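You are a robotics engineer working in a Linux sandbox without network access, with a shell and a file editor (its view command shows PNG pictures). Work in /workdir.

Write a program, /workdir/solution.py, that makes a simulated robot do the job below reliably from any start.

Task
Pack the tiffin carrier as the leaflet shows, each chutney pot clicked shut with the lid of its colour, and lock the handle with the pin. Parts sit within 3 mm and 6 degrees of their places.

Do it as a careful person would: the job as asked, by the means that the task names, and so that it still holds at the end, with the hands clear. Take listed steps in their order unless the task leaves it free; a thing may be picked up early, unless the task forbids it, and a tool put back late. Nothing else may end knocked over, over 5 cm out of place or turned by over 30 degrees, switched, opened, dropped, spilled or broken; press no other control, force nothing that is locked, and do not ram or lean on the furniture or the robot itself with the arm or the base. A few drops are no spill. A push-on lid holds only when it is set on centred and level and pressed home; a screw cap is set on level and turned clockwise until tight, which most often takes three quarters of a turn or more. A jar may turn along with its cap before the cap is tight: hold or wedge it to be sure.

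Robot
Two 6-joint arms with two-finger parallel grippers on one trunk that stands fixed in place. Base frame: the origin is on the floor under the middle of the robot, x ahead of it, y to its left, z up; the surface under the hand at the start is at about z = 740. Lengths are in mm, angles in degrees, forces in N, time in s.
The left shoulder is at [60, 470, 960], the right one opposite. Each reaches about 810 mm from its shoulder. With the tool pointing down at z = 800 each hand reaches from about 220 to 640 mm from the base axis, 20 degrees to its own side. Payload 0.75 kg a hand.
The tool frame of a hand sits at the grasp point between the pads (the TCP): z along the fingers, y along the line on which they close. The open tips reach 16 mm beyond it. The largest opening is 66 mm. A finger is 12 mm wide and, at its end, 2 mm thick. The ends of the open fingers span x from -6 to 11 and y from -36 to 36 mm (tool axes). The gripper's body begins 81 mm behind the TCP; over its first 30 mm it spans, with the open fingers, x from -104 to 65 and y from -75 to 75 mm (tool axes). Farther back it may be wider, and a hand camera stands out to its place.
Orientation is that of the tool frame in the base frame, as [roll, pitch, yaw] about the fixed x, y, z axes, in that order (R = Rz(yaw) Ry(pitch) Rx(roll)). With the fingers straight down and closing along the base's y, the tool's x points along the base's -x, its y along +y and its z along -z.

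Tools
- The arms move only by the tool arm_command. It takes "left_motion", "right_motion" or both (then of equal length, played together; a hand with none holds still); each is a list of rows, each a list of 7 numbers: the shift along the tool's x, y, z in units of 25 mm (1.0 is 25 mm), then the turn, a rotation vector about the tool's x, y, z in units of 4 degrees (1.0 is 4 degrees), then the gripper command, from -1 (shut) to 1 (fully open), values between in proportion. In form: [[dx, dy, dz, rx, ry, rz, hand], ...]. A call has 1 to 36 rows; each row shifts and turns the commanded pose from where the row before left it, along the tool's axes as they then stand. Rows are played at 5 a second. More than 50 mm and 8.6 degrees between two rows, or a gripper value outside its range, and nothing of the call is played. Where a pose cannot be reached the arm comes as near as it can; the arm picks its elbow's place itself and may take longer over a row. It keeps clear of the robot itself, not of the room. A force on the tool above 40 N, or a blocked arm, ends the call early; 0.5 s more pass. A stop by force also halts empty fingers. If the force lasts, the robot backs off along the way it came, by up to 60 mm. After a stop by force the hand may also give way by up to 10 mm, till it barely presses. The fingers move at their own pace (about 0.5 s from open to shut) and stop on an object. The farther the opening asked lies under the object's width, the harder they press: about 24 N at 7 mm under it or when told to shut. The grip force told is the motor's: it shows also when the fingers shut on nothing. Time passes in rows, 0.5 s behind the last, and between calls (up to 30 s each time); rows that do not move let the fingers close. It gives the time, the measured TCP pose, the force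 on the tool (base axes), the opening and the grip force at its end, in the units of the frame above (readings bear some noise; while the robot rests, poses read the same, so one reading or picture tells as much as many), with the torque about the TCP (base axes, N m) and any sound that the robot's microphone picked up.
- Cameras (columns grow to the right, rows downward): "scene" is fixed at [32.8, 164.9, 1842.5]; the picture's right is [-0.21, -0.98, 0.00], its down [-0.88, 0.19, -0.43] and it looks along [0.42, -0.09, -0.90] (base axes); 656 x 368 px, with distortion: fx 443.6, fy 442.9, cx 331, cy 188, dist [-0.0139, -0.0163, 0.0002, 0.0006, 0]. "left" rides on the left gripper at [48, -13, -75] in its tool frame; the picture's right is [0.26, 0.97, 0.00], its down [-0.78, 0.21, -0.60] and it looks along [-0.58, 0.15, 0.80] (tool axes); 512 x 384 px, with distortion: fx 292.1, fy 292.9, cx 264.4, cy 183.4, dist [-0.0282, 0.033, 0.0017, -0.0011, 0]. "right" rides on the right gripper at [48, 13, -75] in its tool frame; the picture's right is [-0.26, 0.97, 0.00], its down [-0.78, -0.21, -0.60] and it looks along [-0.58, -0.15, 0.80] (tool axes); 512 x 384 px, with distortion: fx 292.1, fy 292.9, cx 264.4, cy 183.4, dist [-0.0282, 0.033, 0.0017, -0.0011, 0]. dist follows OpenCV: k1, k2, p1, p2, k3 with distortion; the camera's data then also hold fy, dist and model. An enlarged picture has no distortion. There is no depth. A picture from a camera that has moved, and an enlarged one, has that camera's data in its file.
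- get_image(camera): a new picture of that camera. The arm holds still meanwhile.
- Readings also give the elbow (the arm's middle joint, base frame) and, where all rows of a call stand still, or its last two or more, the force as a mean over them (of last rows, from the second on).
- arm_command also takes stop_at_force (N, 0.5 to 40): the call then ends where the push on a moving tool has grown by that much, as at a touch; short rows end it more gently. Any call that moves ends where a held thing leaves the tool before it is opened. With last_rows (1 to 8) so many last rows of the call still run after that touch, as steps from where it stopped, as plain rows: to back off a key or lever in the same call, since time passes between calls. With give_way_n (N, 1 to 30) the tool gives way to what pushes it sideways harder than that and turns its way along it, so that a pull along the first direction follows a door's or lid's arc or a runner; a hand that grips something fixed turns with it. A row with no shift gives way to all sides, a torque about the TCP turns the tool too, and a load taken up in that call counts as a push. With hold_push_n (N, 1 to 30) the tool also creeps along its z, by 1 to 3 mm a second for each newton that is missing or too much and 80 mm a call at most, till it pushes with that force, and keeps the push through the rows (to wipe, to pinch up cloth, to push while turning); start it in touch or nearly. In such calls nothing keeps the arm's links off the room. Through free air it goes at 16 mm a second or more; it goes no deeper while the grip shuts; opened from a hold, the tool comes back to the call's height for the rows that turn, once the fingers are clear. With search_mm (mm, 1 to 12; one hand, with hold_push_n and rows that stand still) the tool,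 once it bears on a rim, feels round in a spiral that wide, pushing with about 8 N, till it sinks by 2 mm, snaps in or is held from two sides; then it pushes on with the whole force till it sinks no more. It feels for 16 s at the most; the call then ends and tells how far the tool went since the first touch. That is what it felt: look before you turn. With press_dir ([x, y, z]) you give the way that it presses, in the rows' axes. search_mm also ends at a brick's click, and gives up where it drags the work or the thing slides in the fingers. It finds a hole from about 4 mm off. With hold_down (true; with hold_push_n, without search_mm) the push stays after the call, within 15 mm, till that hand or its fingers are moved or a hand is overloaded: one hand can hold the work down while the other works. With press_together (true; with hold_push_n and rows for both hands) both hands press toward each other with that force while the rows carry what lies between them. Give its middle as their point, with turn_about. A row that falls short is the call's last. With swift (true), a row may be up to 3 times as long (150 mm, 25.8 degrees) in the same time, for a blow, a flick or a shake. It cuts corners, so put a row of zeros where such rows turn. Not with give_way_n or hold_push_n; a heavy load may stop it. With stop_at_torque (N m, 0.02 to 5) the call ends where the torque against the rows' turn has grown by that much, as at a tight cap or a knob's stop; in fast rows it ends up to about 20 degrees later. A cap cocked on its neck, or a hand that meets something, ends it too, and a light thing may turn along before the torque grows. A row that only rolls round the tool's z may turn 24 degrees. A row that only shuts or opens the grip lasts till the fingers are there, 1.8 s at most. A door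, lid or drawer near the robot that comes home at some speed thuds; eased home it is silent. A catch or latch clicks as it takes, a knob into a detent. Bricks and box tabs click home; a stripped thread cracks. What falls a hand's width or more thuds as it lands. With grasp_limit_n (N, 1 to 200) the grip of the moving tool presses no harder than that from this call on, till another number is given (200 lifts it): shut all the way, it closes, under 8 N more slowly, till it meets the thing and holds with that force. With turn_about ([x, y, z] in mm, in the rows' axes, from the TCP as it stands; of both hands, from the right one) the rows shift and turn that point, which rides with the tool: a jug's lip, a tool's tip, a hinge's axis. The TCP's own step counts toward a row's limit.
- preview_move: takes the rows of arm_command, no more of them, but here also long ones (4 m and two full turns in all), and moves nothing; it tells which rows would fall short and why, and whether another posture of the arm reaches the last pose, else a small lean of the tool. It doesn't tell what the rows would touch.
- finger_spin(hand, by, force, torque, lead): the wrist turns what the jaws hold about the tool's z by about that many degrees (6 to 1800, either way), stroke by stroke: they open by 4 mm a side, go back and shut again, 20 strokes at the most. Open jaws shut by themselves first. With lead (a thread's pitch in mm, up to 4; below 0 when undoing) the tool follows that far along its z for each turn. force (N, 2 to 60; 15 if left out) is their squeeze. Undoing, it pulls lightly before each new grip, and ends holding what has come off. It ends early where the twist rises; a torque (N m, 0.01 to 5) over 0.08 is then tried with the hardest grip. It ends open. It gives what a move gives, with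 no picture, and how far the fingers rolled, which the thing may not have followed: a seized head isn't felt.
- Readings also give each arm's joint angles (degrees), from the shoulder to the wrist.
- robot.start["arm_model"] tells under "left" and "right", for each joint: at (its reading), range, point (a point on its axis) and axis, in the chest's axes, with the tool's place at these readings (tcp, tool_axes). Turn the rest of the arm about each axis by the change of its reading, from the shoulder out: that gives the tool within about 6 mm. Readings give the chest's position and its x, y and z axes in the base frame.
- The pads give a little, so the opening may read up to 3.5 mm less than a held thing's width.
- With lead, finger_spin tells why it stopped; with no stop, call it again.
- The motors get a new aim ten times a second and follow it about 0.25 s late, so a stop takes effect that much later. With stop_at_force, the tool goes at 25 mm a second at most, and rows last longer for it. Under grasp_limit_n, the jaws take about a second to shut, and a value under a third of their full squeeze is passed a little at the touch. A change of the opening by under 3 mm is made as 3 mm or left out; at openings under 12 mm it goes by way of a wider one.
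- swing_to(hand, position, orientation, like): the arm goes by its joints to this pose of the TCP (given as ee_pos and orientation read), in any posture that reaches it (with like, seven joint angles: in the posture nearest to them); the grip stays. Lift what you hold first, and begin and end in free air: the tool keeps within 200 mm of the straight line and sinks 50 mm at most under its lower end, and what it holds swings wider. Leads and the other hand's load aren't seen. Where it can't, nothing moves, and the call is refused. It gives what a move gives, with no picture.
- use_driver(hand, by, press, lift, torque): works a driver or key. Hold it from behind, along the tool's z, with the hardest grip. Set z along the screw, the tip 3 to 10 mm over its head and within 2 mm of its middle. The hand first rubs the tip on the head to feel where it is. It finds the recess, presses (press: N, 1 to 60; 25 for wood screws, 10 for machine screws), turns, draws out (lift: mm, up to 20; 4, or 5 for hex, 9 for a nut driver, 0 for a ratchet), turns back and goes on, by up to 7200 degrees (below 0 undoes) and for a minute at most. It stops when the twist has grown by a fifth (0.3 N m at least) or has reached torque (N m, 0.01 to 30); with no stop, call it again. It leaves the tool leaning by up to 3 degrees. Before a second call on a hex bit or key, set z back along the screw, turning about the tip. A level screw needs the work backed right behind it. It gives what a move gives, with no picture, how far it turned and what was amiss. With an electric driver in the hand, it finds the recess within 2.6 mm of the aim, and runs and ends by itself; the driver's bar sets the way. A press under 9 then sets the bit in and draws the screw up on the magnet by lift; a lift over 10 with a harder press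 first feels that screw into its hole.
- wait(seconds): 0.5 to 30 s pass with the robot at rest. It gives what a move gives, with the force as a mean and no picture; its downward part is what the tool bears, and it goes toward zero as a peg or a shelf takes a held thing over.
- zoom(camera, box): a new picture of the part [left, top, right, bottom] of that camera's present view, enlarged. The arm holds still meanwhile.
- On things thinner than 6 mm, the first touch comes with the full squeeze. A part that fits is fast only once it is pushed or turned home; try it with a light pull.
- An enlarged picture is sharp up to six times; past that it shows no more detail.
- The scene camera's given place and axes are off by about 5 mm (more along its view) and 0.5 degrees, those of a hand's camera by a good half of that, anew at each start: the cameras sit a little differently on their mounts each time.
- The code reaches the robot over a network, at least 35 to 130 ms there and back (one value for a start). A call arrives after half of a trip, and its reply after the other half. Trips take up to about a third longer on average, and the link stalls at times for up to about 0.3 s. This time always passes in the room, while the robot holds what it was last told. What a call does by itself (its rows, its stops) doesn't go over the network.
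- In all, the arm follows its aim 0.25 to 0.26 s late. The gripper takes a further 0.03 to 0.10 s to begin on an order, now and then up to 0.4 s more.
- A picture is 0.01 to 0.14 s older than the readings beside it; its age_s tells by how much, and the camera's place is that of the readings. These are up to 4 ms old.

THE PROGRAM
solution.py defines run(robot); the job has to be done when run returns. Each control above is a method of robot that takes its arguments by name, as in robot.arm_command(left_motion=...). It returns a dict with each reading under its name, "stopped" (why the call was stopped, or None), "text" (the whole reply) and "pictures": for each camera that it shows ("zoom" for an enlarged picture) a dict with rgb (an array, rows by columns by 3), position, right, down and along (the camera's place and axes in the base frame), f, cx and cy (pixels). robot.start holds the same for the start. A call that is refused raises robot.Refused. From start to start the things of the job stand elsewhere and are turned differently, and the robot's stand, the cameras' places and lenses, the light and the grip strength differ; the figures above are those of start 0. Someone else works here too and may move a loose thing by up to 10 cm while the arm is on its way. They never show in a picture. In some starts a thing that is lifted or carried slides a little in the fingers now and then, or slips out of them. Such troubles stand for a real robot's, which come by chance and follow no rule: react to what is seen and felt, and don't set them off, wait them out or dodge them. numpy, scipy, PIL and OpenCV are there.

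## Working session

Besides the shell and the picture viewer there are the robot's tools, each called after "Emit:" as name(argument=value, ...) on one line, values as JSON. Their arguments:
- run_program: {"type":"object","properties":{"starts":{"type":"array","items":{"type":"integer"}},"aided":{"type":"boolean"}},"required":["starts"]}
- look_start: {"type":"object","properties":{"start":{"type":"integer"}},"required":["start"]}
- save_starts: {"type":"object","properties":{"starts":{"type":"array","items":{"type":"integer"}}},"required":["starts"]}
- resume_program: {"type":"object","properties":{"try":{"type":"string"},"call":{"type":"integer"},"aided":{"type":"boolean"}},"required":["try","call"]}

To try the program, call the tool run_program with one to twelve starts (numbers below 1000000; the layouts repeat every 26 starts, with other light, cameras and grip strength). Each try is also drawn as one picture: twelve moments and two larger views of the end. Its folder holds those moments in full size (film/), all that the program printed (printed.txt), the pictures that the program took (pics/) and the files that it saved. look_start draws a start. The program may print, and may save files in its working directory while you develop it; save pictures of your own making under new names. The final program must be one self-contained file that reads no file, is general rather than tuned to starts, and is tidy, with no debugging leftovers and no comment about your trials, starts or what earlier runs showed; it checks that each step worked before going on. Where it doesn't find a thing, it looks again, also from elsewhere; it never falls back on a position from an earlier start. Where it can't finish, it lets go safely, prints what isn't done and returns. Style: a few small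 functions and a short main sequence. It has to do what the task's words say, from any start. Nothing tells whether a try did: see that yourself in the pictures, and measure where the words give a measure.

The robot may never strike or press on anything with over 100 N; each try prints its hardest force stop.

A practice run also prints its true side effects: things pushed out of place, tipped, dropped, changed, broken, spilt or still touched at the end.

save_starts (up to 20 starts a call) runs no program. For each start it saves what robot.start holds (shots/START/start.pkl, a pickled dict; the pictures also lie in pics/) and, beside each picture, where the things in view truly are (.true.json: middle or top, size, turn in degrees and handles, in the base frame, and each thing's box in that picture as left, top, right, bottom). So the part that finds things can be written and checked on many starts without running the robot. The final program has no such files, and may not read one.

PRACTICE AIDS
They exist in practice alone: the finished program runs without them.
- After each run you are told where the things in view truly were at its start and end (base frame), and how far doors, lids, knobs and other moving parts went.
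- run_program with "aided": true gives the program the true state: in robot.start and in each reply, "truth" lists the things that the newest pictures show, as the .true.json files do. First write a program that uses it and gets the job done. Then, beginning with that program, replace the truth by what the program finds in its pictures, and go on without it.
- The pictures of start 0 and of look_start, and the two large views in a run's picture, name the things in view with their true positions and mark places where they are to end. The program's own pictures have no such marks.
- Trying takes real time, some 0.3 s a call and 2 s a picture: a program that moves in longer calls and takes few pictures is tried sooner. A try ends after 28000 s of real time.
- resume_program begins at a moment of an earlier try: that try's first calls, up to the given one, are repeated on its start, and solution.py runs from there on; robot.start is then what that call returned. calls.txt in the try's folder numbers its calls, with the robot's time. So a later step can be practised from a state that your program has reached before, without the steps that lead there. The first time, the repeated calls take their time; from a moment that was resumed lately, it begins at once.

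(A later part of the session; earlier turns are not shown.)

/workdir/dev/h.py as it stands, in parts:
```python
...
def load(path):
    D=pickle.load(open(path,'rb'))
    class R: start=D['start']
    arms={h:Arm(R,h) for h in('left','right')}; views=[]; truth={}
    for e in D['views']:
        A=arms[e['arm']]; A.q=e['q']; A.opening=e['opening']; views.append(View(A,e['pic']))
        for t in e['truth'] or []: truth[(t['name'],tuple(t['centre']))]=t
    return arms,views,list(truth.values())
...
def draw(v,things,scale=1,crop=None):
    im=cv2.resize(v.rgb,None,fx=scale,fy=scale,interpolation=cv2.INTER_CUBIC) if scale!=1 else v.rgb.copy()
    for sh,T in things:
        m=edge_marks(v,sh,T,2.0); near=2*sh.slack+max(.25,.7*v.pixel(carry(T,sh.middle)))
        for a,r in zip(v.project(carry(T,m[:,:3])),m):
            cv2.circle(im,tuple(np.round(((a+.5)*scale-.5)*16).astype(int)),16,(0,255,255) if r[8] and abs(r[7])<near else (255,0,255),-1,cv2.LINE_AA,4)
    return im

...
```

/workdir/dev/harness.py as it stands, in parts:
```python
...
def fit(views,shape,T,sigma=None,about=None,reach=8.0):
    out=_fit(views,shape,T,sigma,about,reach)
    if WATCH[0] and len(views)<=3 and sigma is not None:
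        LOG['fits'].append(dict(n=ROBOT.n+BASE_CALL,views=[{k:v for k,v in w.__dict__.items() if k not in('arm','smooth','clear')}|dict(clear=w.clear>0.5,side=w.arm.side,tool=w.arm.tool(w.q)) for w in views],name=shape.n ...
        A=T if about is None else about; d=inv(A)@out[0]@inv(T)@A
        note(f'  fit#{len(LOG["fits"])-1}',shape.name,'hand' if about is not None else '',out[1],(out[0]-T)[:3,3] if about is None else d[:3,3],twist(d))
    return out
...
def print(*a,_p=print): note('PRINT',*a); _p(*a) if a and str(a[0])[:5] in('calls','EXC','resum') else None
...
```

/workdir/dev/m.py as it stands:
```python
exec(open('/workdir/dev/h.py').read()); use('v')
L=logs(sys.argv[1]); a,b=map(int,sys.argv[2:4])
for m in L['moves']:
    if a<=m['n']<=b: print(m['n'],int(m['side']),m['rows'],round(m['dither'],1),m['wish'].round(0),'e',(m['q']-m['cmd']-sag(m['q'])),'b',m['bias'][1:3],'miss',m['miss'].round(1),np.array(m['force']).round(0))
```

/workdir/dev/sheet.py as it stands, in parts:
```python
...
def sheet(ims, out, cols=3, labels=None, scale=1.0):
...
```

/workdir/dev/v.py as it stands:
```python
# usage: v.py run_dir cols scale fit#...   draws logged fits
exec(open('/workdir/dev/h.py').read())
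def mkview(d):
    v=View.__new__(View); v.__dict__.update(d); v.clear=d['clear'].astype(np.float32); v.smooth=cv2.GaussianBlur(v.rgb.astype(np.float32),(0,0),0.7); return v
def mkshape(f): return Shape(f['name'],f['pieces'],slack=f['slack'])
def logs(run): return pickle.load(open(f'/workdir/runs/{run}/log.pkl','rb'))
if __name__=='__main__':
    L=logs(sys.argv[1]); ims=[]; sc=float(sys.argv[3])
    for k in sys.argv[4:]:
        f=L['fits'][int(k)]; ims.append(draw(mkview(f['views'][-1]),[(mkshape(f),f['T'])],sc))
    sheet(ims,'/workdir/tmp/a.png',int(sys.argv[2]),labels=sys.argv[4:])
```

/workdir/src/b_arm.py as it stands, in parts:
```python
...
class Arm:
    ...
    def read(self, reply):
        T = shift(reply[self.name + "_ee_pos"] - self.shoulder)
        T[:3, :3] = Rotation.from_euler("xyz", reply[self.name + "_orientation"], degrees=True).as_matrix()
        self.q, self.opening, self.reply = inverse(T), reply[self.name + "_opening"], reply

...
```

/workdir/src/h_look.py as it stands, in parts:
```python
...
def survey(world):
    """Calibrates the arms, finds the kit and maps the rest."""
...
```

```bash
cd /workdir && ls runs/019_start1 | head -20; ls runs/019_start1/pics | wc -l; ls runs/019_start1/film; sed -n '484,498p' runs/019_start1/calls.txt | cut -c1-250; grep -i heard runs/019_*/calls.txt | head; sed -n '/^\[460\]/,/^\[503\]/p' runs/019_start1/notes.txt | cut -c1-150
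```

```text
calls.txt
ck_0069.pkl
ck_0082.pkl
ck_0101.pkl
ck_0116.pkl
ck_0139.pkl
ck_0156.pkl
ck_0171.pkl
ck_0194.pkl
ck_0210.pkl
ck_0224.pkl
ck_0247.pkl
ck_0264.pkl
ck_0278.pkl
ck_0297.pkl
ck_0310.pkl
ck_0327.pkl
ck_0340.pkl
ck_0370.pkl
ck_0384.pkl
532
00_0s.png
01_49s.png
02_166s.png
03_269s.png
04_549s.png
05_846s.png
06_1166s.png
07_1444s.png
08_1980s.png
09_2440s.png
10_3169s.png
11_3417s.png
484 1474.0 s arm_command
485 1475.9 s arm_command
486 1477.7 s arm_command
487 1481.1 s arm_command
488 1485.2 s arm_command
489 1491.8 s arm_command
490 1492.6 s swing_to
491 1497.6 s arm_command
492 1504.6 s arm_command
493 1509.6 s arm_command
494 1515.2 s arm_command
495 1518.2 s arm_command
496 1521.2 s arm_command
497 1524.3 s arm_command
498 1526.1 s arm_command
[460]   fit#119 green lid  0.98 [-0.7 -0.1  0.7] [0. 0. 0.]
[460] PLAN green lid left 0.19 l10 t0 d0 [310.1 321.3 742. ] -> [515.7 225.  812.5]
[464]   fit#120 green lid  1.00 [-3.2 -1.   1.5] [0. 0. 0.]
[469]   fit#121 green lid  1.00 [-0.  -0.  -0.4] [0. 0. 0.]
[471]   jaws 0.00 -> 36.60 F 9.30 miss [ 0.2 -0.3  0.3] [ 0.1 -0.1  0.3]
[474]   fit#122 green lid hand 1.00 [-0.1 -0.2  0.8] [-0.   0.   0.1]
[475] checkpoint holding green lid t 1439.10
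[479]   fit#123 green lid hand 1.00 [ 0.1 -0.  -0.2] [0.2 0.2 0. ]
[479]   fit#124 three-well tin  0.45 [ 0.2 -0.3 -0. ] [0.  0.  0.1]
[479]   fit#125 green pot  0.53 [ 0.3 -0.2 -0. ] [0. 0. 0.]
[481]   fit#126 green lid hand 0.53 [ 0.2 -0.1 -0.3] [-0.1 -0.4 -0. ]
[481]   fit#127 green lid hand 0.53 [4.4 0.3 1.9] [-0.5  9.1 -0.1]
[481]   fit#128 green lid hand 0.49 [4.6 0.1 0.9] [ 0.3  5.7 -0.1]
[481]   fit#129 green lid hand 0.48 [3.8 0.3 0.8] [ 0.6  1.9 -0.1]
[481]   fit#130 green lid hand 0.45 [2.2 0.6 1.2] [ 0.4 -1.  -0.3]
[481]   fit#131 green lid hand 0.43 [1.9 0.6 0.2] [-0.1 -5.2 -0.2]
[481]   fit#132 green lid hand 0.38 [2.9 0.7 0. ] [-0.3  4.4 -0.2]
[481]   fit#133 green lid hand 0.41 [ 1.7  0.5 -0.3] [-0.8  4.7 -0.1]
[481]   fit#134 green lid hand 0.40 [ 0.4  0.4 -0.3] [-0.7  2.7 -0.1]
[481]   fit#135 green lid hand 0.38 [ 0.2  0.3 -0.2] [-1.2 -2.6  0. ]
[481]   fit#136 green lid hand 0.38 [-0.4  0.  -0.5] [-0.9 -6.4  0.2]
[481]   fit#137 green lid hand 0.54 [ 1.8 -0.7  1. ] [-0.   2.7  0. ]
[481]   fit#138 green lid hand 0.52 [ 0.8 -0.2  0.4] [-0.4  2.7 -0. ]
[481]   fit#139 green lid hand 0.53 [ 0.2 -0.1 -0.3] [-0.1 -0.4 -0. ]
[481]   fit#140 green lid hand 0.53 [ 0.2 -0.  -0.8] [ 0.1 -8.   0. ]
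[481]   fit#141 green lid hand 0.50 [-0.4  0.2 -1.4] [  0.5 -11.4  -0.1]
[481]   fit#142 green lid hand 0.44 [ 0.8 -0.1 -1.8] [ 0.7 -1.3  0. ]
[481]   fit#143 green lid hand 0.53 [-0.4  0.1 -2.3] [-0.4  0.2 -0. ]
[481]   fit#144 green lid hand 0.50 [-0.3  0.3 -3.1] [ 0.2 -4.3  0. ]
[481]   fit#145 green lid hand 0.47 [-0.8  0.4 -3.4] [ 0.4 -8.3 -0. ]
[481]   fit#146 green lid hand 0.23 [ 0.2 -0.4 -0.1] [-0.2  0.4  0.1]
[481]   fit#147 green lid hand 0.42 [-1.4 -0.6 -1.1] [ 0.1  1.6 -0.2]
[481]   fit#148 green lid hand 0.40 [-2.2 -0.4 -1.6] [ 0.3  0.5 -0.2]
[481]   fit#149 green lid hand 0.15 [0.7 0.  0.4] [-0.3 -0.8  0. ]
[481]   fit#150 green lid hand 0.19 [1.7 0.3 0.5] [-0.4 -2.1  0.1]
[481]   fit#151 green lid hand 0.20 [1.9 0.4 0.6] [-0.5 -2.6  0.3]
[481]   fit#152 green lid hand 0.25 [1.3 0.3 0.1] [-0.4  2.5  0.1]
[481]   fit#153 green lid hand 0.26 [1.  0.4 0.3] [-0.4  0.9  0.1]
[481]   fit#154 green lid hand 0.29 [0.9 0.5 0.2] [-0.7 -0.5  0.2]
[481]   fit#155 green lid hand 0.25 [1.1 0.6 0.2] [-0.5 -0.4  0.3]
[481]   fit#156 green lid hand 0.21 [1.5 0.7 0.6] [-0.9 -2.1  0.4]
[481]   fit#157 three-well tin  0.61 [ 0.  -0.5 -0.7] [ 0.   0.  -0.1]
[481]   fit#158 green pot  0.31 [-0.  -0.1  0. ] [0. 0. 0.]
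[484]   lower calls 3 [ 1.8 -1.3  1.7]
[485]   jaws 39.00 -> 39.60 F 0.10 miss [-1.8  1.3 -5.7] [-2.   0.9 -5.7]
[488]   jaws 0.00 -> 0.00 F 26.20 miss [0.6 0.8 1.2] [0.2 0.8 0.6]
[495]   press 12 False [-0.3 -0.9 -0.2]
[496]   press 22 False [-0.4  0.4 -1.2]
[497]   press 32 False [-0.3  0.8  0.6]
[501]   jaws 66.00 -> 66.00 F 0.00 miss [-0.6  0.3  2.4] [-0.5  0.3  2.4]
[502]   fit#159 three-well tin  0.63 [0.  1.4 0.8] [0.  0.  0.2]
[502]   fit#160 green lid  0.92 [-0.5 -0.4  1.2] [ 0.5 -0.2  0. ]
[502] SEEN green lid [-0.4  0.5  1.2] [ 0.5 -0.2  0. ] 0.92 [([-38.0, -1.0, 65.0], 125.0, 0), ([38.0, -1.0, 65.0], 149.0, 0)]
[503] checkpoint green lid t 1536.30
```

```bash
cd /workdir && sed -n '/^\[414\]/,/^\[507\]/p' runs/019_start5/notes.txt | grep -v "jaws 66" | cut -c1-130 | awk 'NR<45';  sed -n '/^\[560\]/,/^\[645\]/p' runs/019_start5/notes.txt | grep -v "jaws 66" | cut -c1-130 | awk 'NR<32'; du -sh runs; df -h . | tail -1
```

```text
[414] checkpoint red pot t 1253.10
[414] PLAN green lid right 0.41 l-30 t0 d0 [550.7  -2.9 740.3] -> [410.  -2. 740.]
[419]   fit#112 green lid  1.00 [-0.2 -0.1  1.8] [0. 0. 0.]
[425]   fit#113 green lid  1.00 [ 0.1 -0.1  1.4] [0. 0. 0.]
[429]   jaws 0.00 -> 35.90 F 9.20 miss [-0.4  2.6  0.6] [-0.6  2.5  0.3]
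[431] PRINT the right arm stopped: stopped in row 6 (right hand): the held thing left the tool; the commanded pose is now the meas
[450]   fit#114 three-well tin  0.60 [-0.2 -0.2 -0.3] [ 0.  0. -0.]
[450] PLAN green lid right 0.52 l35 t0 d0 [553.    0.5 740.7] -> [410.  -2. 740.]
[455]   fit#115 green lid  1.00 [-2.2 -1.8  1.5] [0. 0. 0.]
[458]   fit#116 green lid  1.00 [ 0.2  0.3 -0.4] [0. 0. 0.]
[460]   jaws 0.00 -> 0.00 F 21.10 miss [ 0.2  1.8 -0.1] [-0.8  0.1 -2.2]
[463] PRINT the green lid is not in the hand
[482]   fit#117 three-well tin  0.59 [-0.   0.   0.4] [0.  0.  0.1]
[482] PLAN green lid right 0.59 l40 t0 d0 [564.6  10.  741.2] -> [410.  -2. 740.]
[487]   fit#118 green lid  1.00 [-2.  -1.7  0.9] [0. 0. 0.]
[491]   fit#119 green lid  1.00 [ 0.1  0.2 -0.4] [0. 0. 0.]
[494]   jaws 0.00 -> 35.90 F 8.70 miss [ 0.9 -1.2  0.6] [ 1.  -0.9  1. ]
[497]   fit#120 green lid hand 0.98 [0.  1.4 0.8] [ 0.1 -0.4 -0.2]
[498] checkpoint holding green lid t 1485.40
[503]   jaws 39.00 -> 39.10 F 0.00 miss [-1.1 -0.9 -1. ] [-1.2 -0.8 -0.8]
[507]   fit#121 green lid  0.97 [-0.2 -0.1  1.8] [0. 0. 0.]
[560] checkpoint green lid t 1700.20
[560] PLAN green lid right 0.21 l15 t0 d0 [535.1 -75.  740.7] -> [410.  -2. 740.]
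[565]   fit#163 green lid  1.00 [-1.2 -0.9  2.2] [0. 0. 0.]
[570]   fit#164 green lid  1.00 [-0.2  0.2 -0.3] [0. 0. 0.]
[575]   jaws 0.00 -> 29.00 F 0.10 miss [ 1.7 -1.4 -1.5] [ 0.5 -2.5 -4.9]
[578] PRINT the green lid is not in the hand
[597]   fit#165 three-well tin  0.57 [-0.7 -0.  -0.1] [0.  0.  0.2]
[597] PLAN green lid right 0.20 l15 t0 d0 [534.7 -72.9 741.1] -> [410.  -2. 740.]
[602]   fit#166 green lid  1.00 [-1.  -0.7  2. ] [0. 0. 0.]
[605]   fit#167 green lid  1.00 [-0.1  0.  -0.6] [0. 0. 0.]
[607]   jaws 0.00 -> 36.10 F 8.40 miss [-0.7 -0.8  0.2] [-0.8 -0.8  0.1]
[610]   fit#168 green lid hand 0.96 [-0.3  0.4  0.5] [-0.  -0.6  0. ]
[611] checkpoint holding green lid t 1843.40
[616]   jaws 39.00 -> 39.30 F 0.20 miss [ 0.1 -1.1 -3.6] [-0.8 -0.9 -4.1]
[620]   fit#169 green lid  1.00 [-0.9  0.4 -0.9] [0. 0. 0.]
[620] PLAN green lid left 0.19 l10 t0 d0 [410.1  -0.7 743.2] -> [506.6 161.1 812.1]
[625]   fit#170 green lid  0.90 [ 0.2  1.8 -0.3] [0. 0. 0.]
[629]   fit#171 green lid  0.88 [ 0.2  0.1 -1.1] [0. 0. 0.]
[633]   jaws 0.00 -> 36.50 F 8.80 miss [-1.   1.3 -0.4] [-1.   1.2 -0.3]
[636]   fit#172 green lid hand 1.00 [-0.1 -0.1  1. ] [ 0.1 -0.4 -0. ]
[637] checkpoint holding green lid t 1922.00
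[642]   fit#173 green lid hand 1.00 [ 0.2 -0.  -0.4] [0.3 0.3 0. ]
[642]   fit#174 three-well tin  0.45 [ 1.  -0.2  0. ] [ 0.   0.  -0.1]
[642]   fit#175 green pot  0.54 [0.  0.1 0. ] [0. 0. 0.]
[644]   fit#176 green lid hand 0.44 [ 0.8 -0.2 -2.8] [-0.4 -5.9 -0. ]
[644]   fit#177 green lid hand 0.36 [ 3.7 -1.   1.3] [0.7 3.8 0.4]
[644]   fit#178 green lid hand 0.34 [ 3.  -1.1  1.1] [0.7 1.7 0.3]
[644]   fit#179 green lid hand 0.24 [ 0.9 -0.1  0.7] [0.1 2.7 0. ]
[644]   fit#180 green lid hand 0.26 [ 0.4 -0.5 -0.2] [ 0.1 -1.7  0.1]
[644]   fit#181 green lid hand 0.26 [-1.4 -0.  -1.1] [ 0.1 -2.3 -0. ]
[644]   fit#182 green lid hand 0.27 [ 0.8 -0.3  0.6] [0.5 2.  0.1]
1.7G	runs
/dev/vda        252G  3.2G   79G   4% /
```

```bash
cd /workdir && sed -n '/^\[878\]/,/^\[963\]/p' runs/019_start1/notes.txt | grep -v "jaws 66" | cut -c1-110 | awk '{k=$1; c[k]++; if(c[k]<=2 || $3!="pin") print}' | head -70; python3 dev/m.py 019_start1 937 960
```

```text
[878] checkpoint handle t 2677.30
[878] PLAN pin right 0.46 l40 t0 d0 [327.4 170.9 763.8] -> [514.9 186.6 900.2]
[883]   fit#316 pin  0.88 [-0.2  0.2 -0.8] [ 0.  -0.  -0.2]
[886]   fit#317 pin  0.85 [ 0.   0.5 -0. ] [-0. -0. -0.]
[888]   jaws 0.00 -> 16.50 F 33.40 miss [ 0.7  0.5 -1. ] [ 0.6  0.4 -1.1]
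[891]   fit#318 pin hand 0.70 [0.3 1.3 0.2] [ 0.1 -0.2 -0.3]
[892] checkpoint holding pin t 2719.30
[896]   fit#319 pin hand 0.32 [0. 0. 0.] [ 0.1 -0.4  0.1]
[896]   fit#320 pin hand 0.11 [ 2.5 -0.5  0.9] [-0.2 -1.1 -0.1]
[896] PRINT the pin sits badly in the hand
[901]   jaws 22.00 -> 21.60 F 0.10 miss [ 1.  -0.7 -0.5] [ 1.5  0.1 -0.1]
[922]   fit#350 quartered tin  0.17 [0.2 0.3 0.4] [ 0.   0.  -2.3]
[922]   fit#351 uprights  0.61 [-0.   0.4 -0.1] [0.  0.  0.1]
[927]   fit#352 pin  0.89 [-0.1  0.2 -0.3] [-0.  -0.   0.1]
[931]   fit#353 pin  0.88 [ 0.2  0.4 -0.2] [ 0.   0.  -0.2]
[933]   jaws 0.00 -> 16.20 F 33.40 miss [ 0.5 -1.5 -1.3] [ 0.3 -1.4 -1.3]
[936]   fit#354 pin hand 0.71 [0.2 1.4 0.1] [ 0.5 -0.2 -0. ]
[937] checkpoint holding pin t 2833.90
[941]   fit#355 pin hand 0.41 [ 0.   0.1 -0. ] [-0.3  0.4 -0.2]
[941]   fit#356 pin hand 0.15 [ 2.  -0.5  0.6] [-0.3 -1.  -0.1]
[941]   fit#386 uprights  0.56 [ 0.3 -0.  -0.3] [0. 0. 0.]
[943]   fit#387 pin hand 0.39 [-0.  0.  0.] [0.2 0.2 0.1]
[943]   fit#388 pin hand 0.16 [ 2.1 -0.5  0.5] [-0.4 -0.7 -0.1]
[943]   fit#418 uprights  0.60 [ 0.2 -0.1  0.2] [0.  0.  0.5]
[945]   fit#419 pin hand 0.55 [-0.3 -0.   0.4] [-0.  -1.1  0. ]
[945]   fit#420 uprights  0.00 [-0.2 -0.  -0.2] [ 0.   0.  -0.1]
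[947]   fit#421 pin hand 0.53 [ 0.1 -0.  -0.1] [-0. -0.  0.]
[947]   fit#422 uprights  0.00 [-0.1  0.   0.1] [ 0.  0. -0.]
[949]   fit#423 pin hand 0.55 [ 0.1  0.1 -0. ] [0.1 0.6 0.2]
[949]   fit#424 uprights  0.00 [-0.  -0.  -0.1] [ 0.  0. -0.]
[952]   fit#425 pin hand 0.58 [ 0.2 -0.3 -0. ] [ 0.1  0.2 -0.1]
[952]   fit#426 uprights  0.31 [-0.2 -0.  -0.1] [ 0.   0.  -0.1]
[954]   fit#427 pin hand 0.59 [-0.4 -0.1  0.4] [ 0.  -0.3 -0. ]
[954]   fit#428 uprights  0.27 [-0.5  0.1  0.2] [ 0.  0. -0.]
[956]   fit#429 pin hand 0.51 [ 0.1  0.1 -0.2] [ 0.2 -0.1  0. ]
[956]   fit#430 uprights  0.29 [-0.3  0.   0.1] [ 0.   0.  -0.1]
[957]   jaws 22.00 -> 22.50 F 0.30 miss [ 2.  -2.1 -1.5] [ 1.7 -2.1 -2.5]
[962]   fit#431 uprights  0.65 [ 0.2 -0.2 -0.3] [ 0.   0.  -0.3]
[962]   fit#432 pin  0.04 [ 0.1  0.9 -0.5] [ 0.   0.4 -1.1]
[962] PRINT the pin does not sit in its place
[973]   fit#433 pin  0.45 [-0.   0.3  1. ] [ 0.1 -0.1 -0. ]
[982]   fit#434 quartered tin  0.22 [ 0.9 -0.6 -0.2] [0.  0.  3.1]
[982]   fit#435 uprights  0.68 [-0.7 -0.   0. ] [ 0.   0.  -0.1]
[987]   fit#436 pin  0.48 [ 0.7  1.1 -0.1] [-0.  -0.  -0.5]
[991]   fit#437 pin  0.45 [-0.8 -0.2 -0.5] [-0.   0.   0.5]
[994]   jaws 0.00 -> 16.50 F 33.80 miss [-1.2  0.  -1.2] [-0.9 -0.4 -1.6]
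[997]   fit#438 pin hand 0.53 [-0.5 -0.9 -0.3] [ 0.6 -0.1  0.6]
[998] checkpoint holding pin t 2994.00
[1002]   fit#439 pin hand 0.39 [-0.1  0.1 -0. ] [-0.5  0.6 -0.4]
[1002]   fit#440 pin hand 0.11 [ 2.  -0.3  0.7] [-0.3 -1.   0.1]
[1002]   fit#470 uprights  0.40 [ 0.2 -0.  -0.4] [ 0.   0.  -0.1]
[1004]   fit#471 pin hand 0.42 [ 0.1 -0.  -0. ] [-0.4 -0.3 -0.2]
[1004]   fit#472 pin hand 0.12 [ 2.3 -0.4  0.4] [-0.3 -1.8  0.1]
[1004]   fit#502 uprights  0.00 [-0.9  0.1 -0.2] [ 0.   0.  -0.3]
[1008]   fit#503 pin hand 0.33 [-0.1 -0.1  0.2] [0.7 0.2 0.3]
[1008]   fit#504 pin hand 0.11 [ 2.  -0.3  0.6] [-0.3 -1.2  0. ]
[1008] PRINT the pin sits badly in the hand
[1015]   jaws 22.00 -> 22.50 F 0.00 miss [-0.5  0.5 -3.1] [ 0.1 -0.1 -4. ]
[1027]   fit#534 pin  0.44 [-0.1  0.4  1.2] [ 0.6 -0.  -0. ]
[1036]   fit#535 quartered tin  0.20 [ 1.1 -0.5  0.1] [ 0.   0.  -1.4]
[1036]   fit#536 uprights  0.71 [-0.3 -0.1 -0. ] [0.  0.  0.1]
[1041]   fit#537 pin  0.48 [ 0.7  0.8 -0.5] [-0.  -0.  -0.6]
[1045]   fit#538 pin  0.41 [-1.  -1.1 -0.9] [ 0.  -0.   0.7]
[1048]   jaws 0.00 -> 16.80 F 33.50 miss [-0.4  0.  -0.4] [-0.4 -0.2 -1. ]
[1051]   fit#539 pin hand 0.52 [-1.  -0.2  0.5] [1.5 1.6 0.8]
[1052] checkpoint holding pin t 3138.80
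[1056]   fit#540 pin hand 0.42 [-0.1  0.   0.2] [0.1 0.1 0.1]
[1056]   fit#541 pin hand 0.12 [ 2.2 -0.5  1. ] [-0.3  0.8 -0. ]
[1056]   fit#571 uprights  0.44 [-0.1  0.  -0. ] [ 0.   0.  -0.2]
[1058]   fit#572 pin hand 0.62 [-0.4 -0.1  0.3] [-0.1 -1.3 -0.1]
938 -1 19 0.0 [  36.   29.   92.   52.   21. -111.] e [-0.09  0.06  0.01 -0.58  0.19  0.23] b [ 0.02 -0.11] miss [-0.3  0.5  0.8] [ 1.  0. -1.]
940 -1 20 1.4 [  36.   29.   92.   52.   21. -111.] e [ 0.04  0.08  0.02  0.05  0.19 -0.28] b [ 0.02 -0.11] miss [ 0.6 -1.   0.4] [ 0. -0. -0.]
942 -1 23 1.4 [  38.   30.   90.   51.   20. -108.] e [-0.06 -0.08 -0.   -0.48  0.27  0.09] b [ 0.02 -0.11] miss [-0.   0.1 -0.8] [-2. -1.  0.]
944 -1 26 1.4 [  31.   34.   92.   92.   37. -152.] e [-0.03 -0.06  0.1  -0.27 -0.06 -0.18] b [ 0.02 -0.11] miss [-0.4  0.3 -0.3] [-0. -0.  1.]
946 -1 24 1.4 [  33.   35.   90.   90.   34. -149.] e [-0.01 -0.15  0.26 -0.01 -0.03 -0.45] b [ 0.02 -0.11] miss [ 0.2  0.2 -0.6] [-4. -2. -0.]
948 -1 33 1.4 [  38.   40.   80.   85.   30. -140.] e [-0.03  0.06  0.07 -0.66  0.12  0.15] b [ 0.02 -0.11] miss [0.4 0.2 1.3] [-2. -0. -2.]
950 -1 25 1.4 [  43.   48.   65.   75.   27. -126.] e [ 0.   -0.24  0.28  0.17  0.12 -0.58] b [ 0.02 -0.11] miss [ 0.7 -0.2 -1.9] [-2. -2. -0.]
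951 -1 20 1.4 [  43.   48.   65.   75.   27. -126.] e [-0.01 -0.12  0.09 -0.53  0.12  0.07] b [ 0.13 -0.19] miss [-0.1  0.1  0.1] [-4. -2. -1.]
953 -1 22 1.4 [  44.   49.   62.   73.   27. -123.] e [-0.01 -0.25  0.15 -0.1   0.21 -0.45] b [ 0.13 -0.19] miss [ 0.3 -0.2 -1.7] [-3. -2. -1.]
955 -1 22 1.4 [  45.   51.   59.   69.   26. -118.] e [ 0.22 -0.16 -0.06 -0.56  0.21 -0.04] b [ 0.13 -0.19] miss [ 2.  -2.1 -1.5] [-0. -2.  0.]
958 -1 5 0.0 [  44.   46.   65.   73.   27. -123.] e [ 0.    0.32  0.14 -0.37  0.21  0.11] b [ 0.13 -0.19] miss [0.7 0.2 5.6] [ 4.  4. -2.]
959 -1 4 0.0 [  42.   41.   74.   77.   28. -129.] e [-0.08  0.3   0.17  0.48  0.41 -0.81] b [ 0.13 -0.19] miss [ 0.4 -0.1  4. ] [ 1.  2. -2.]
960 -1 23 0.0 [  64.   44.   43.  -34.   46. -146.] e [ 0.1  -0.21  0.21  0.12  0.25 -0.16] b [ 0.13 -0.19] miss [ 1.3 -0.2 -0.3] [2. 6. 0.]
```

```bash
cd /workdir && python3 dev/v.py 019_start1 3 1 318 355 387 419 421 423 427 429 431
```

```text
(no output)
```

View /workdir/tmp/a.png

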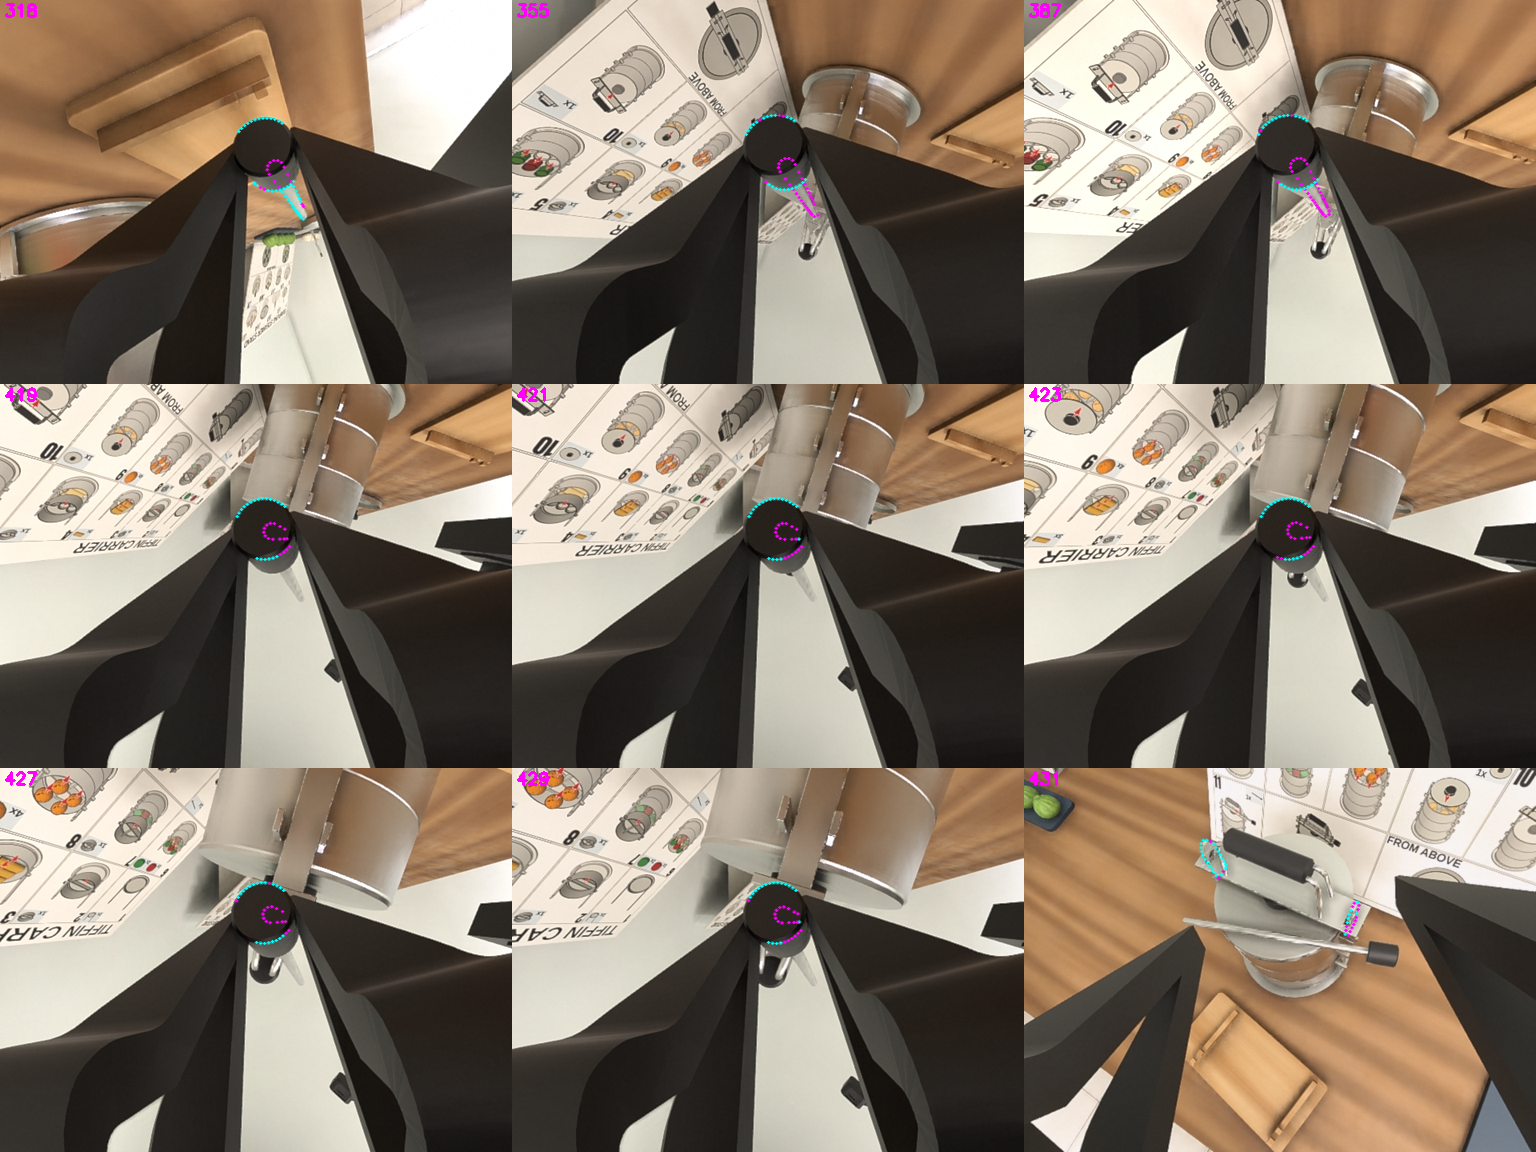

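```bash
cd /workdir && cat > dev/v2.py <<'E'
# usage: v2.py cols scale run:fit[:0]...
exec(open('/workdir/dev/v.py').read().split('\nif __name__')[0])
ims=[];C={}
for k in sys.argv[3:]:
    r,i,*z=k.split(':'); L=C.setdefault(r,None) or logs(r); C[r]=L; f=L['fits'][int(i)]
    ims.append(draw(mkview(f['views'][-1]),[(mkshape(f),f['T0' if z else 'T'])],float(sys.argv[2])))
sheet(ims,'/workdir/tmp/a.png',int(sys.argv[1]),labels=[a[4:] for a in sys.argv[3:]])
E
python3 dev/v2.py 3 1 019_start2:60:0 019_start2:94 019_start2:97 019_start1:126:0 019_start5:176:0 019_start1:160
```

```text
(no output)
```

View /workdir/tmp/a.png

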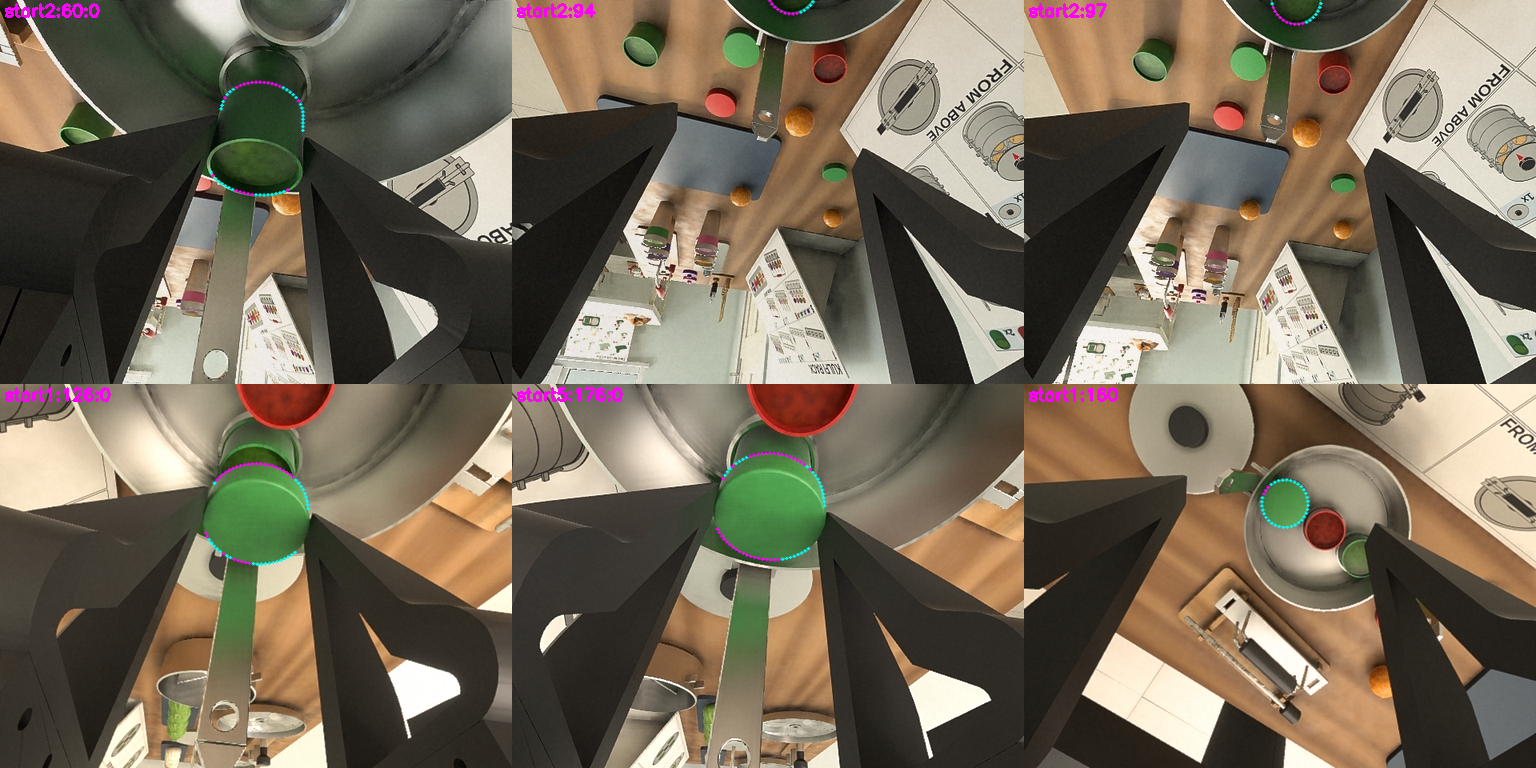

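```bash
cd /workdir && cat dev/t23.py | head -40; cat > dev/t32.py <<'E'
exec(open('/workdir/dev/v.py').read().split('\nif __name__')[0])
from collections import defaultdict
S=defaultdict(list)
for r in sorted(glob.glob('/workdir/runs/01[3-9]_*/log.pkl')):
    L=pickle.load(open(r,'rb'))
    for f in L['fits']:
        if f['about'] is None and f['T'][2,3]<770 and f['share']>0.7 and len(f['views'])==1 and f['sigma'][0]==6:
            v=f['views'][0]; S[f['name']].append((r[14:24],v['side'],f['T'][2,3]-740,np.linalg.norm(v['eye']-f['T'][:3,3])))
for k,v in S.items():
    print(k); 
    for run in sorted({a[0] for a in v}):
        if run[:3]=='019': print('   ',run,' '.join(f"{'L' if a[1]>0 else 'R'}{a[2]:.1f}" for a in v if a[0]==run and a[3]<150))
E
python3 dev/t32.py
```

```text
exec(open('/workdir/dev/h.py').read()); use('t22')
def dimfit(name,make,p,sig,inst,free,reaches=(3,2,1.5,1),most=10):
    p=np.array(p,float); n=len(p); inst=[(views_of(V,make(p),T,most),T) for V,T in inst]
    for reach in reaches:
        obs=[]; base=make(p)
        for vs,T in inst:
            o=[]
            for i,(pts,cue) in enumerate(base.pieces):
                one=Shape('x',[(pts,cue)]); one.middle=base.middle; tree=cKDTree(pts)
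                for v in vs:
                    m=edge_marks(v,one,T,reach); m=m[m[:,8]>0]
                    if len(m): idx=tree.query(m[:,:3])[1]; o.append((i,v,idx,m,m[:,:3]-pts[idx]))
            obs.append(o)
        def res1(M,T,o):
            return np.concatenate([mark_misses(v,T,np.c_[M.pieces[i][0][idx]+d,m[:,3:]]) for i,v,idx,m,d in o])
        for _ in range(2):
            H=np.diag(1/np.maximum(np.array(sig,float),1e-4)**2); g=np.zeros(n); keep=[]; M=make(p); Ms=[make(p+0.01*e) for e in np.eye(n)]; allr=[]
            for (vs,T),o in zip(inst,obs):
                r=res1(M,T,o); A=np.array([res1(m,T,o)-r for m in Ms]).T*100; B=np.array([res1(M,nudge(T,0.01*e,T),o)-r for e in np.eye(6)]).T*100
                w=1/(1+(r/.6)**2)**2; C=np.linalg.inv(B.T@(B*w[:,None])+np.diag(1/np.maximum(np.array(free,float),1e-4)**2)); E_=A.T@(B*w[:,None])
                H+=A.T@(A*w[:,None])-E_@C@E_.T; g+=A.T@(w*r)-E_@C@(B.T@(w*r)); keep.append((C,E_,B.T@(w*r))); allr+=list(r)
            d=-np.linalg.solve(H,g); p=p+d
            inst=[(vs,nudge(T,-C@(b+E_.T@d),T)) for (vs,T),(C,E_,b) in zip(inst,keep)]
    print(name,p,'med',np.median(np.abs(allr)).round(2),'sup',np.round([support(vs,make(p),T) for vs,T in inst],2)); return p,inst
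def regauged():
    D={}
    for st in (0,1,2,4,5,8,10,11):
        arms,V,truth,P,poses=loadall(st); zs=[]
        for k in range(3):
            vs=views_of(V,TIN,poses[1+k],10); poses[1+k],_=fit(vs,Shape('r',RIM_TOP),poses[1+k],[3,3,3,0,0,3],reach=4); zs.append(poses[1+k][2,3])
        D[st]=(V,poses,np.mean(zs))
    return D
def at(T,z): T=T.copy(); T[2,3]=z; return T
if __name__=='__main__':
    D=regauged(); print([round(d[2],1) for d in D.values()])
    inst=lambda ks,rest=0:[(V,at(P[k],z+rest)) for V,P,z in D.values() for k in ks if P[k] is not None]
    dimfit('cross z',lambda p:Shape('c',RIM_TOP+[(box(span(-55,55,3),[0],[p[0]]),2.4),(box([0],span(-55,55,3),[p[0]]),2.4)]),[25],[5],inst([3]),[3,3,1,0,0,3],(6,4,3,2,1))
    dimfit('ribs',lambda p:Shape('c',RIM_TOP+[(box(span(-46,46,3),[y],[p[1]]),2.4) for y in (-p[0],p[0])]),[15.5,16.3],[2,3],inst([1]),[3,3,1,0,0,3])
    dimfit('base r z',lambda p:Shape('c',[(disc(p[0],p[1],96),'steel')]),[72,6],[2,3],inst([0]),[3,3,0,0,0,0])
    dimfit('base r z0 z1',lambda p:Shape('c',[(can(p[0],p[1],p[2],96),'steel')]),[72,4,6],[2,3,3],inst([0]),[3,3,0,0,0,0])
ribbed tin
    019_start0 
    019_start1 
    019_start2 
    019_start5 
carrier
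cheela roll
    019_start1 L12.2 L13.1 L13.7 R19.9 R12.5 L12.3 R21.5 R21.5 R13.2 L12.5
    019_start2 R13.5 R14.4 L12.9 R21.6 R13.4 L13.1 R17.8 R13.2 L10.9
    019_start5 R12.2 R14.3 L12.6 L20.4 R17.9 R15.7 L11.4
stack
three-well tin
    019_start1 
    019_start2 
    019_start5 
green pot
    019_start1 L-1.4 L-1.0
    019_start2 L-1.3
    019_start5 L-1.5 L-0.9
red pot
    019_start1 R1.6 L1.8
    019_start5 R3.2 L2.3
green lid
    019_start1 L0.9 L2.0 L3.1 L0.7
    019_start5 R3.5 R1.8 R1.6 R2.6 L2.0 R2.6 R2.5 R3.2 L1.9 L1.8
red lid
    019_start1 L2.0
    019_start5 L2.1
quartered tin
    019_start1 
    019_start5 
laddoo
    019_start1 L20.3 R26.9 R27.3 R17.7 L20.3 R26.9 R27.0 R18.8 L20.7 R19.5 R20.0 R19.6 L20.9
    019_start5 R28.0 R21.2 L20.7 R20.4 R20.9 L21.0 R20.3 R20.2 L20.8 R20.5 R19.4 L20.7 L19.9
tiffin lid
    019_start1 L-0.5
    019_start5 L-0.0
handle
    019_start1 
    019_start5 
pin
    019_start1 
    019_start5 
```

```bash
cd /workdir && python3 dev/m.py 019_start5 1012 1021 | cut -c1-150; python3 dev/m.py 019_start2 333 338 | cut -c1-150; python3 - <<'E'
import pickle
D=pickle.load(open('/workdir/runs/012_start1/survey.pkl','rb'))
m=D['start']['arm_model']['left']
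print(m.keys() if isinstance(m,dict) else type(m))
for j in m['joints']: print(j['range'],j['at'])
E
cat dev/t13.py
```

```text
1012 1 4 0.0 [-63.  54.  56.  -3.  78. -27.] e [ 0.1   0.01  0.29  0.07 -0.3   0.02] b [ 0.06 -0.17] miss [-0.6 -0.8  1.2] [  4. -11.  -2.]
1013 1 3 0.0 [-63.  52.  55.  -3.  81. -27.] e [ 0.08  0.41 -0.28  0.09  0.32  0.1 ] b [ 0.06 -0.17] miss [-0.3 -1.   2.1] [ 4. -8. -2.]
1016 1 13 0.0 [-38.  51.  29.   3. 108.  13.] e [ 0.01  0.43 -0.54  0.05  0.36 -0.05] b [ 0.06 -0.17] miss [ 0.1 -0.   1.1] [-8.  6. -4.]
1018 1 20 1.4 [-38.  51.  29.   3. 108.  13.] e [-0.    0.07  0.19  0.01 -0.22  0.01] b [ 0.06 -0.17] miss [0.1 0.2 1.4] [10. -9.  3.]
1020 1 17 0.0 [-54.  55.  53. -27.  85. -63.] e [ 0.16 -0.34  0.68  0.12 -0.39  0.34] b [ 0.06 -0.17] miss [-0.9 -1.5 -0.2] [-1.  2. -1.]
333 1 20 1.4 [-40.  54.  48. -16.  69.  56.] e [ 0.18 -0.08  0.37  0.04  0.03  0.26] b [-0.01 -0.22] miss [-0.1 -1.3 -0.2] [-1.  2. -1.]
334 1 20 1.4 [-40.  54.  48. -16.  69.  56.] e [ 0.17 -0.17  0.79  0.04 -0.51  0.25] b [ 0.01 -0.25] miss [-0.3 -1.   1. ] [-3.  2. -2.]
335 1 22 1.4 [-40.  55.  49. -16.  67.  56.] e [-0.07 -0.63  0.5   0.06 -0.1  -0.01] b [ 0.01 -0.25] miss [ 0.9  1.5 -5.2] [-10.   7.  -0.]
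337 1 4 0.0 [-40.  54.  47. -15.  69.  55.] e [0.03 0.17 0.17 0.21 0.09 0.16] b [ 0.01 -0.25] miss [ 0.6 -0.3  1.6] [-4.  3. -2.]
338 1 26 0.0 [-63.  20.  81.  43.  63. 133.] e [ 0.13 -0.44  0.38 -0.1  -0.23 -0.32] b [ 0.01 -0.25] miss [ 0.4 -0.4 -2.9] [ 0. -0. -1.]
dict_keys(['at', 'range', 'point', 'axis', 'slides', 'tcp', 'tool_axes'])
exec(open('/workdir/dev/h.py').read())
def desc(p):
    G=p.grip.pose; return f'{p.arm.name[0]}{p.risk:.2f} l{np.degrees(np.arcsin(-G[2,0])):.0f} t{np.degrees(np.arcsin(G[2,1])):.0f} d{p.grip.drop:.0f}'
if __name__=='__main__':
  for st in map(int,sys.argv[1:]):
    w=loadw(st); C=w.carrier.pose; out=[]; t=time.time()
    for shape,tg in leaflet(w):
        th=min((x for x in w.of(shape) if not x.packed),key=lambda x:np.linalg.norm(x.pose[:3,3]-w.packer.shoulder))
        target=tg.pose(); o=th.name[:3]+th.name[-3]+':'
        for k in range(4):
            try: p=plan_for(w,th,target)
            except Trouble as e: o+=' FAIL'; break
            o+=' '+desc(p); th.pose=p.target
            if p.target is target: break
            o+=f'>{p.target[0,3]:.0f},{p.target[1,3]:.0f}'
        th.pose=target; th.packed=True; out.append(o)
    print('start',st,C[:2,3].round(),f'{time.time()-t:.0f}s',' | '.join(out),flush=True)Traceback (most recent call last):
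  File "<stdin>", line 5, in <module>
KeyError: 'joints'
```

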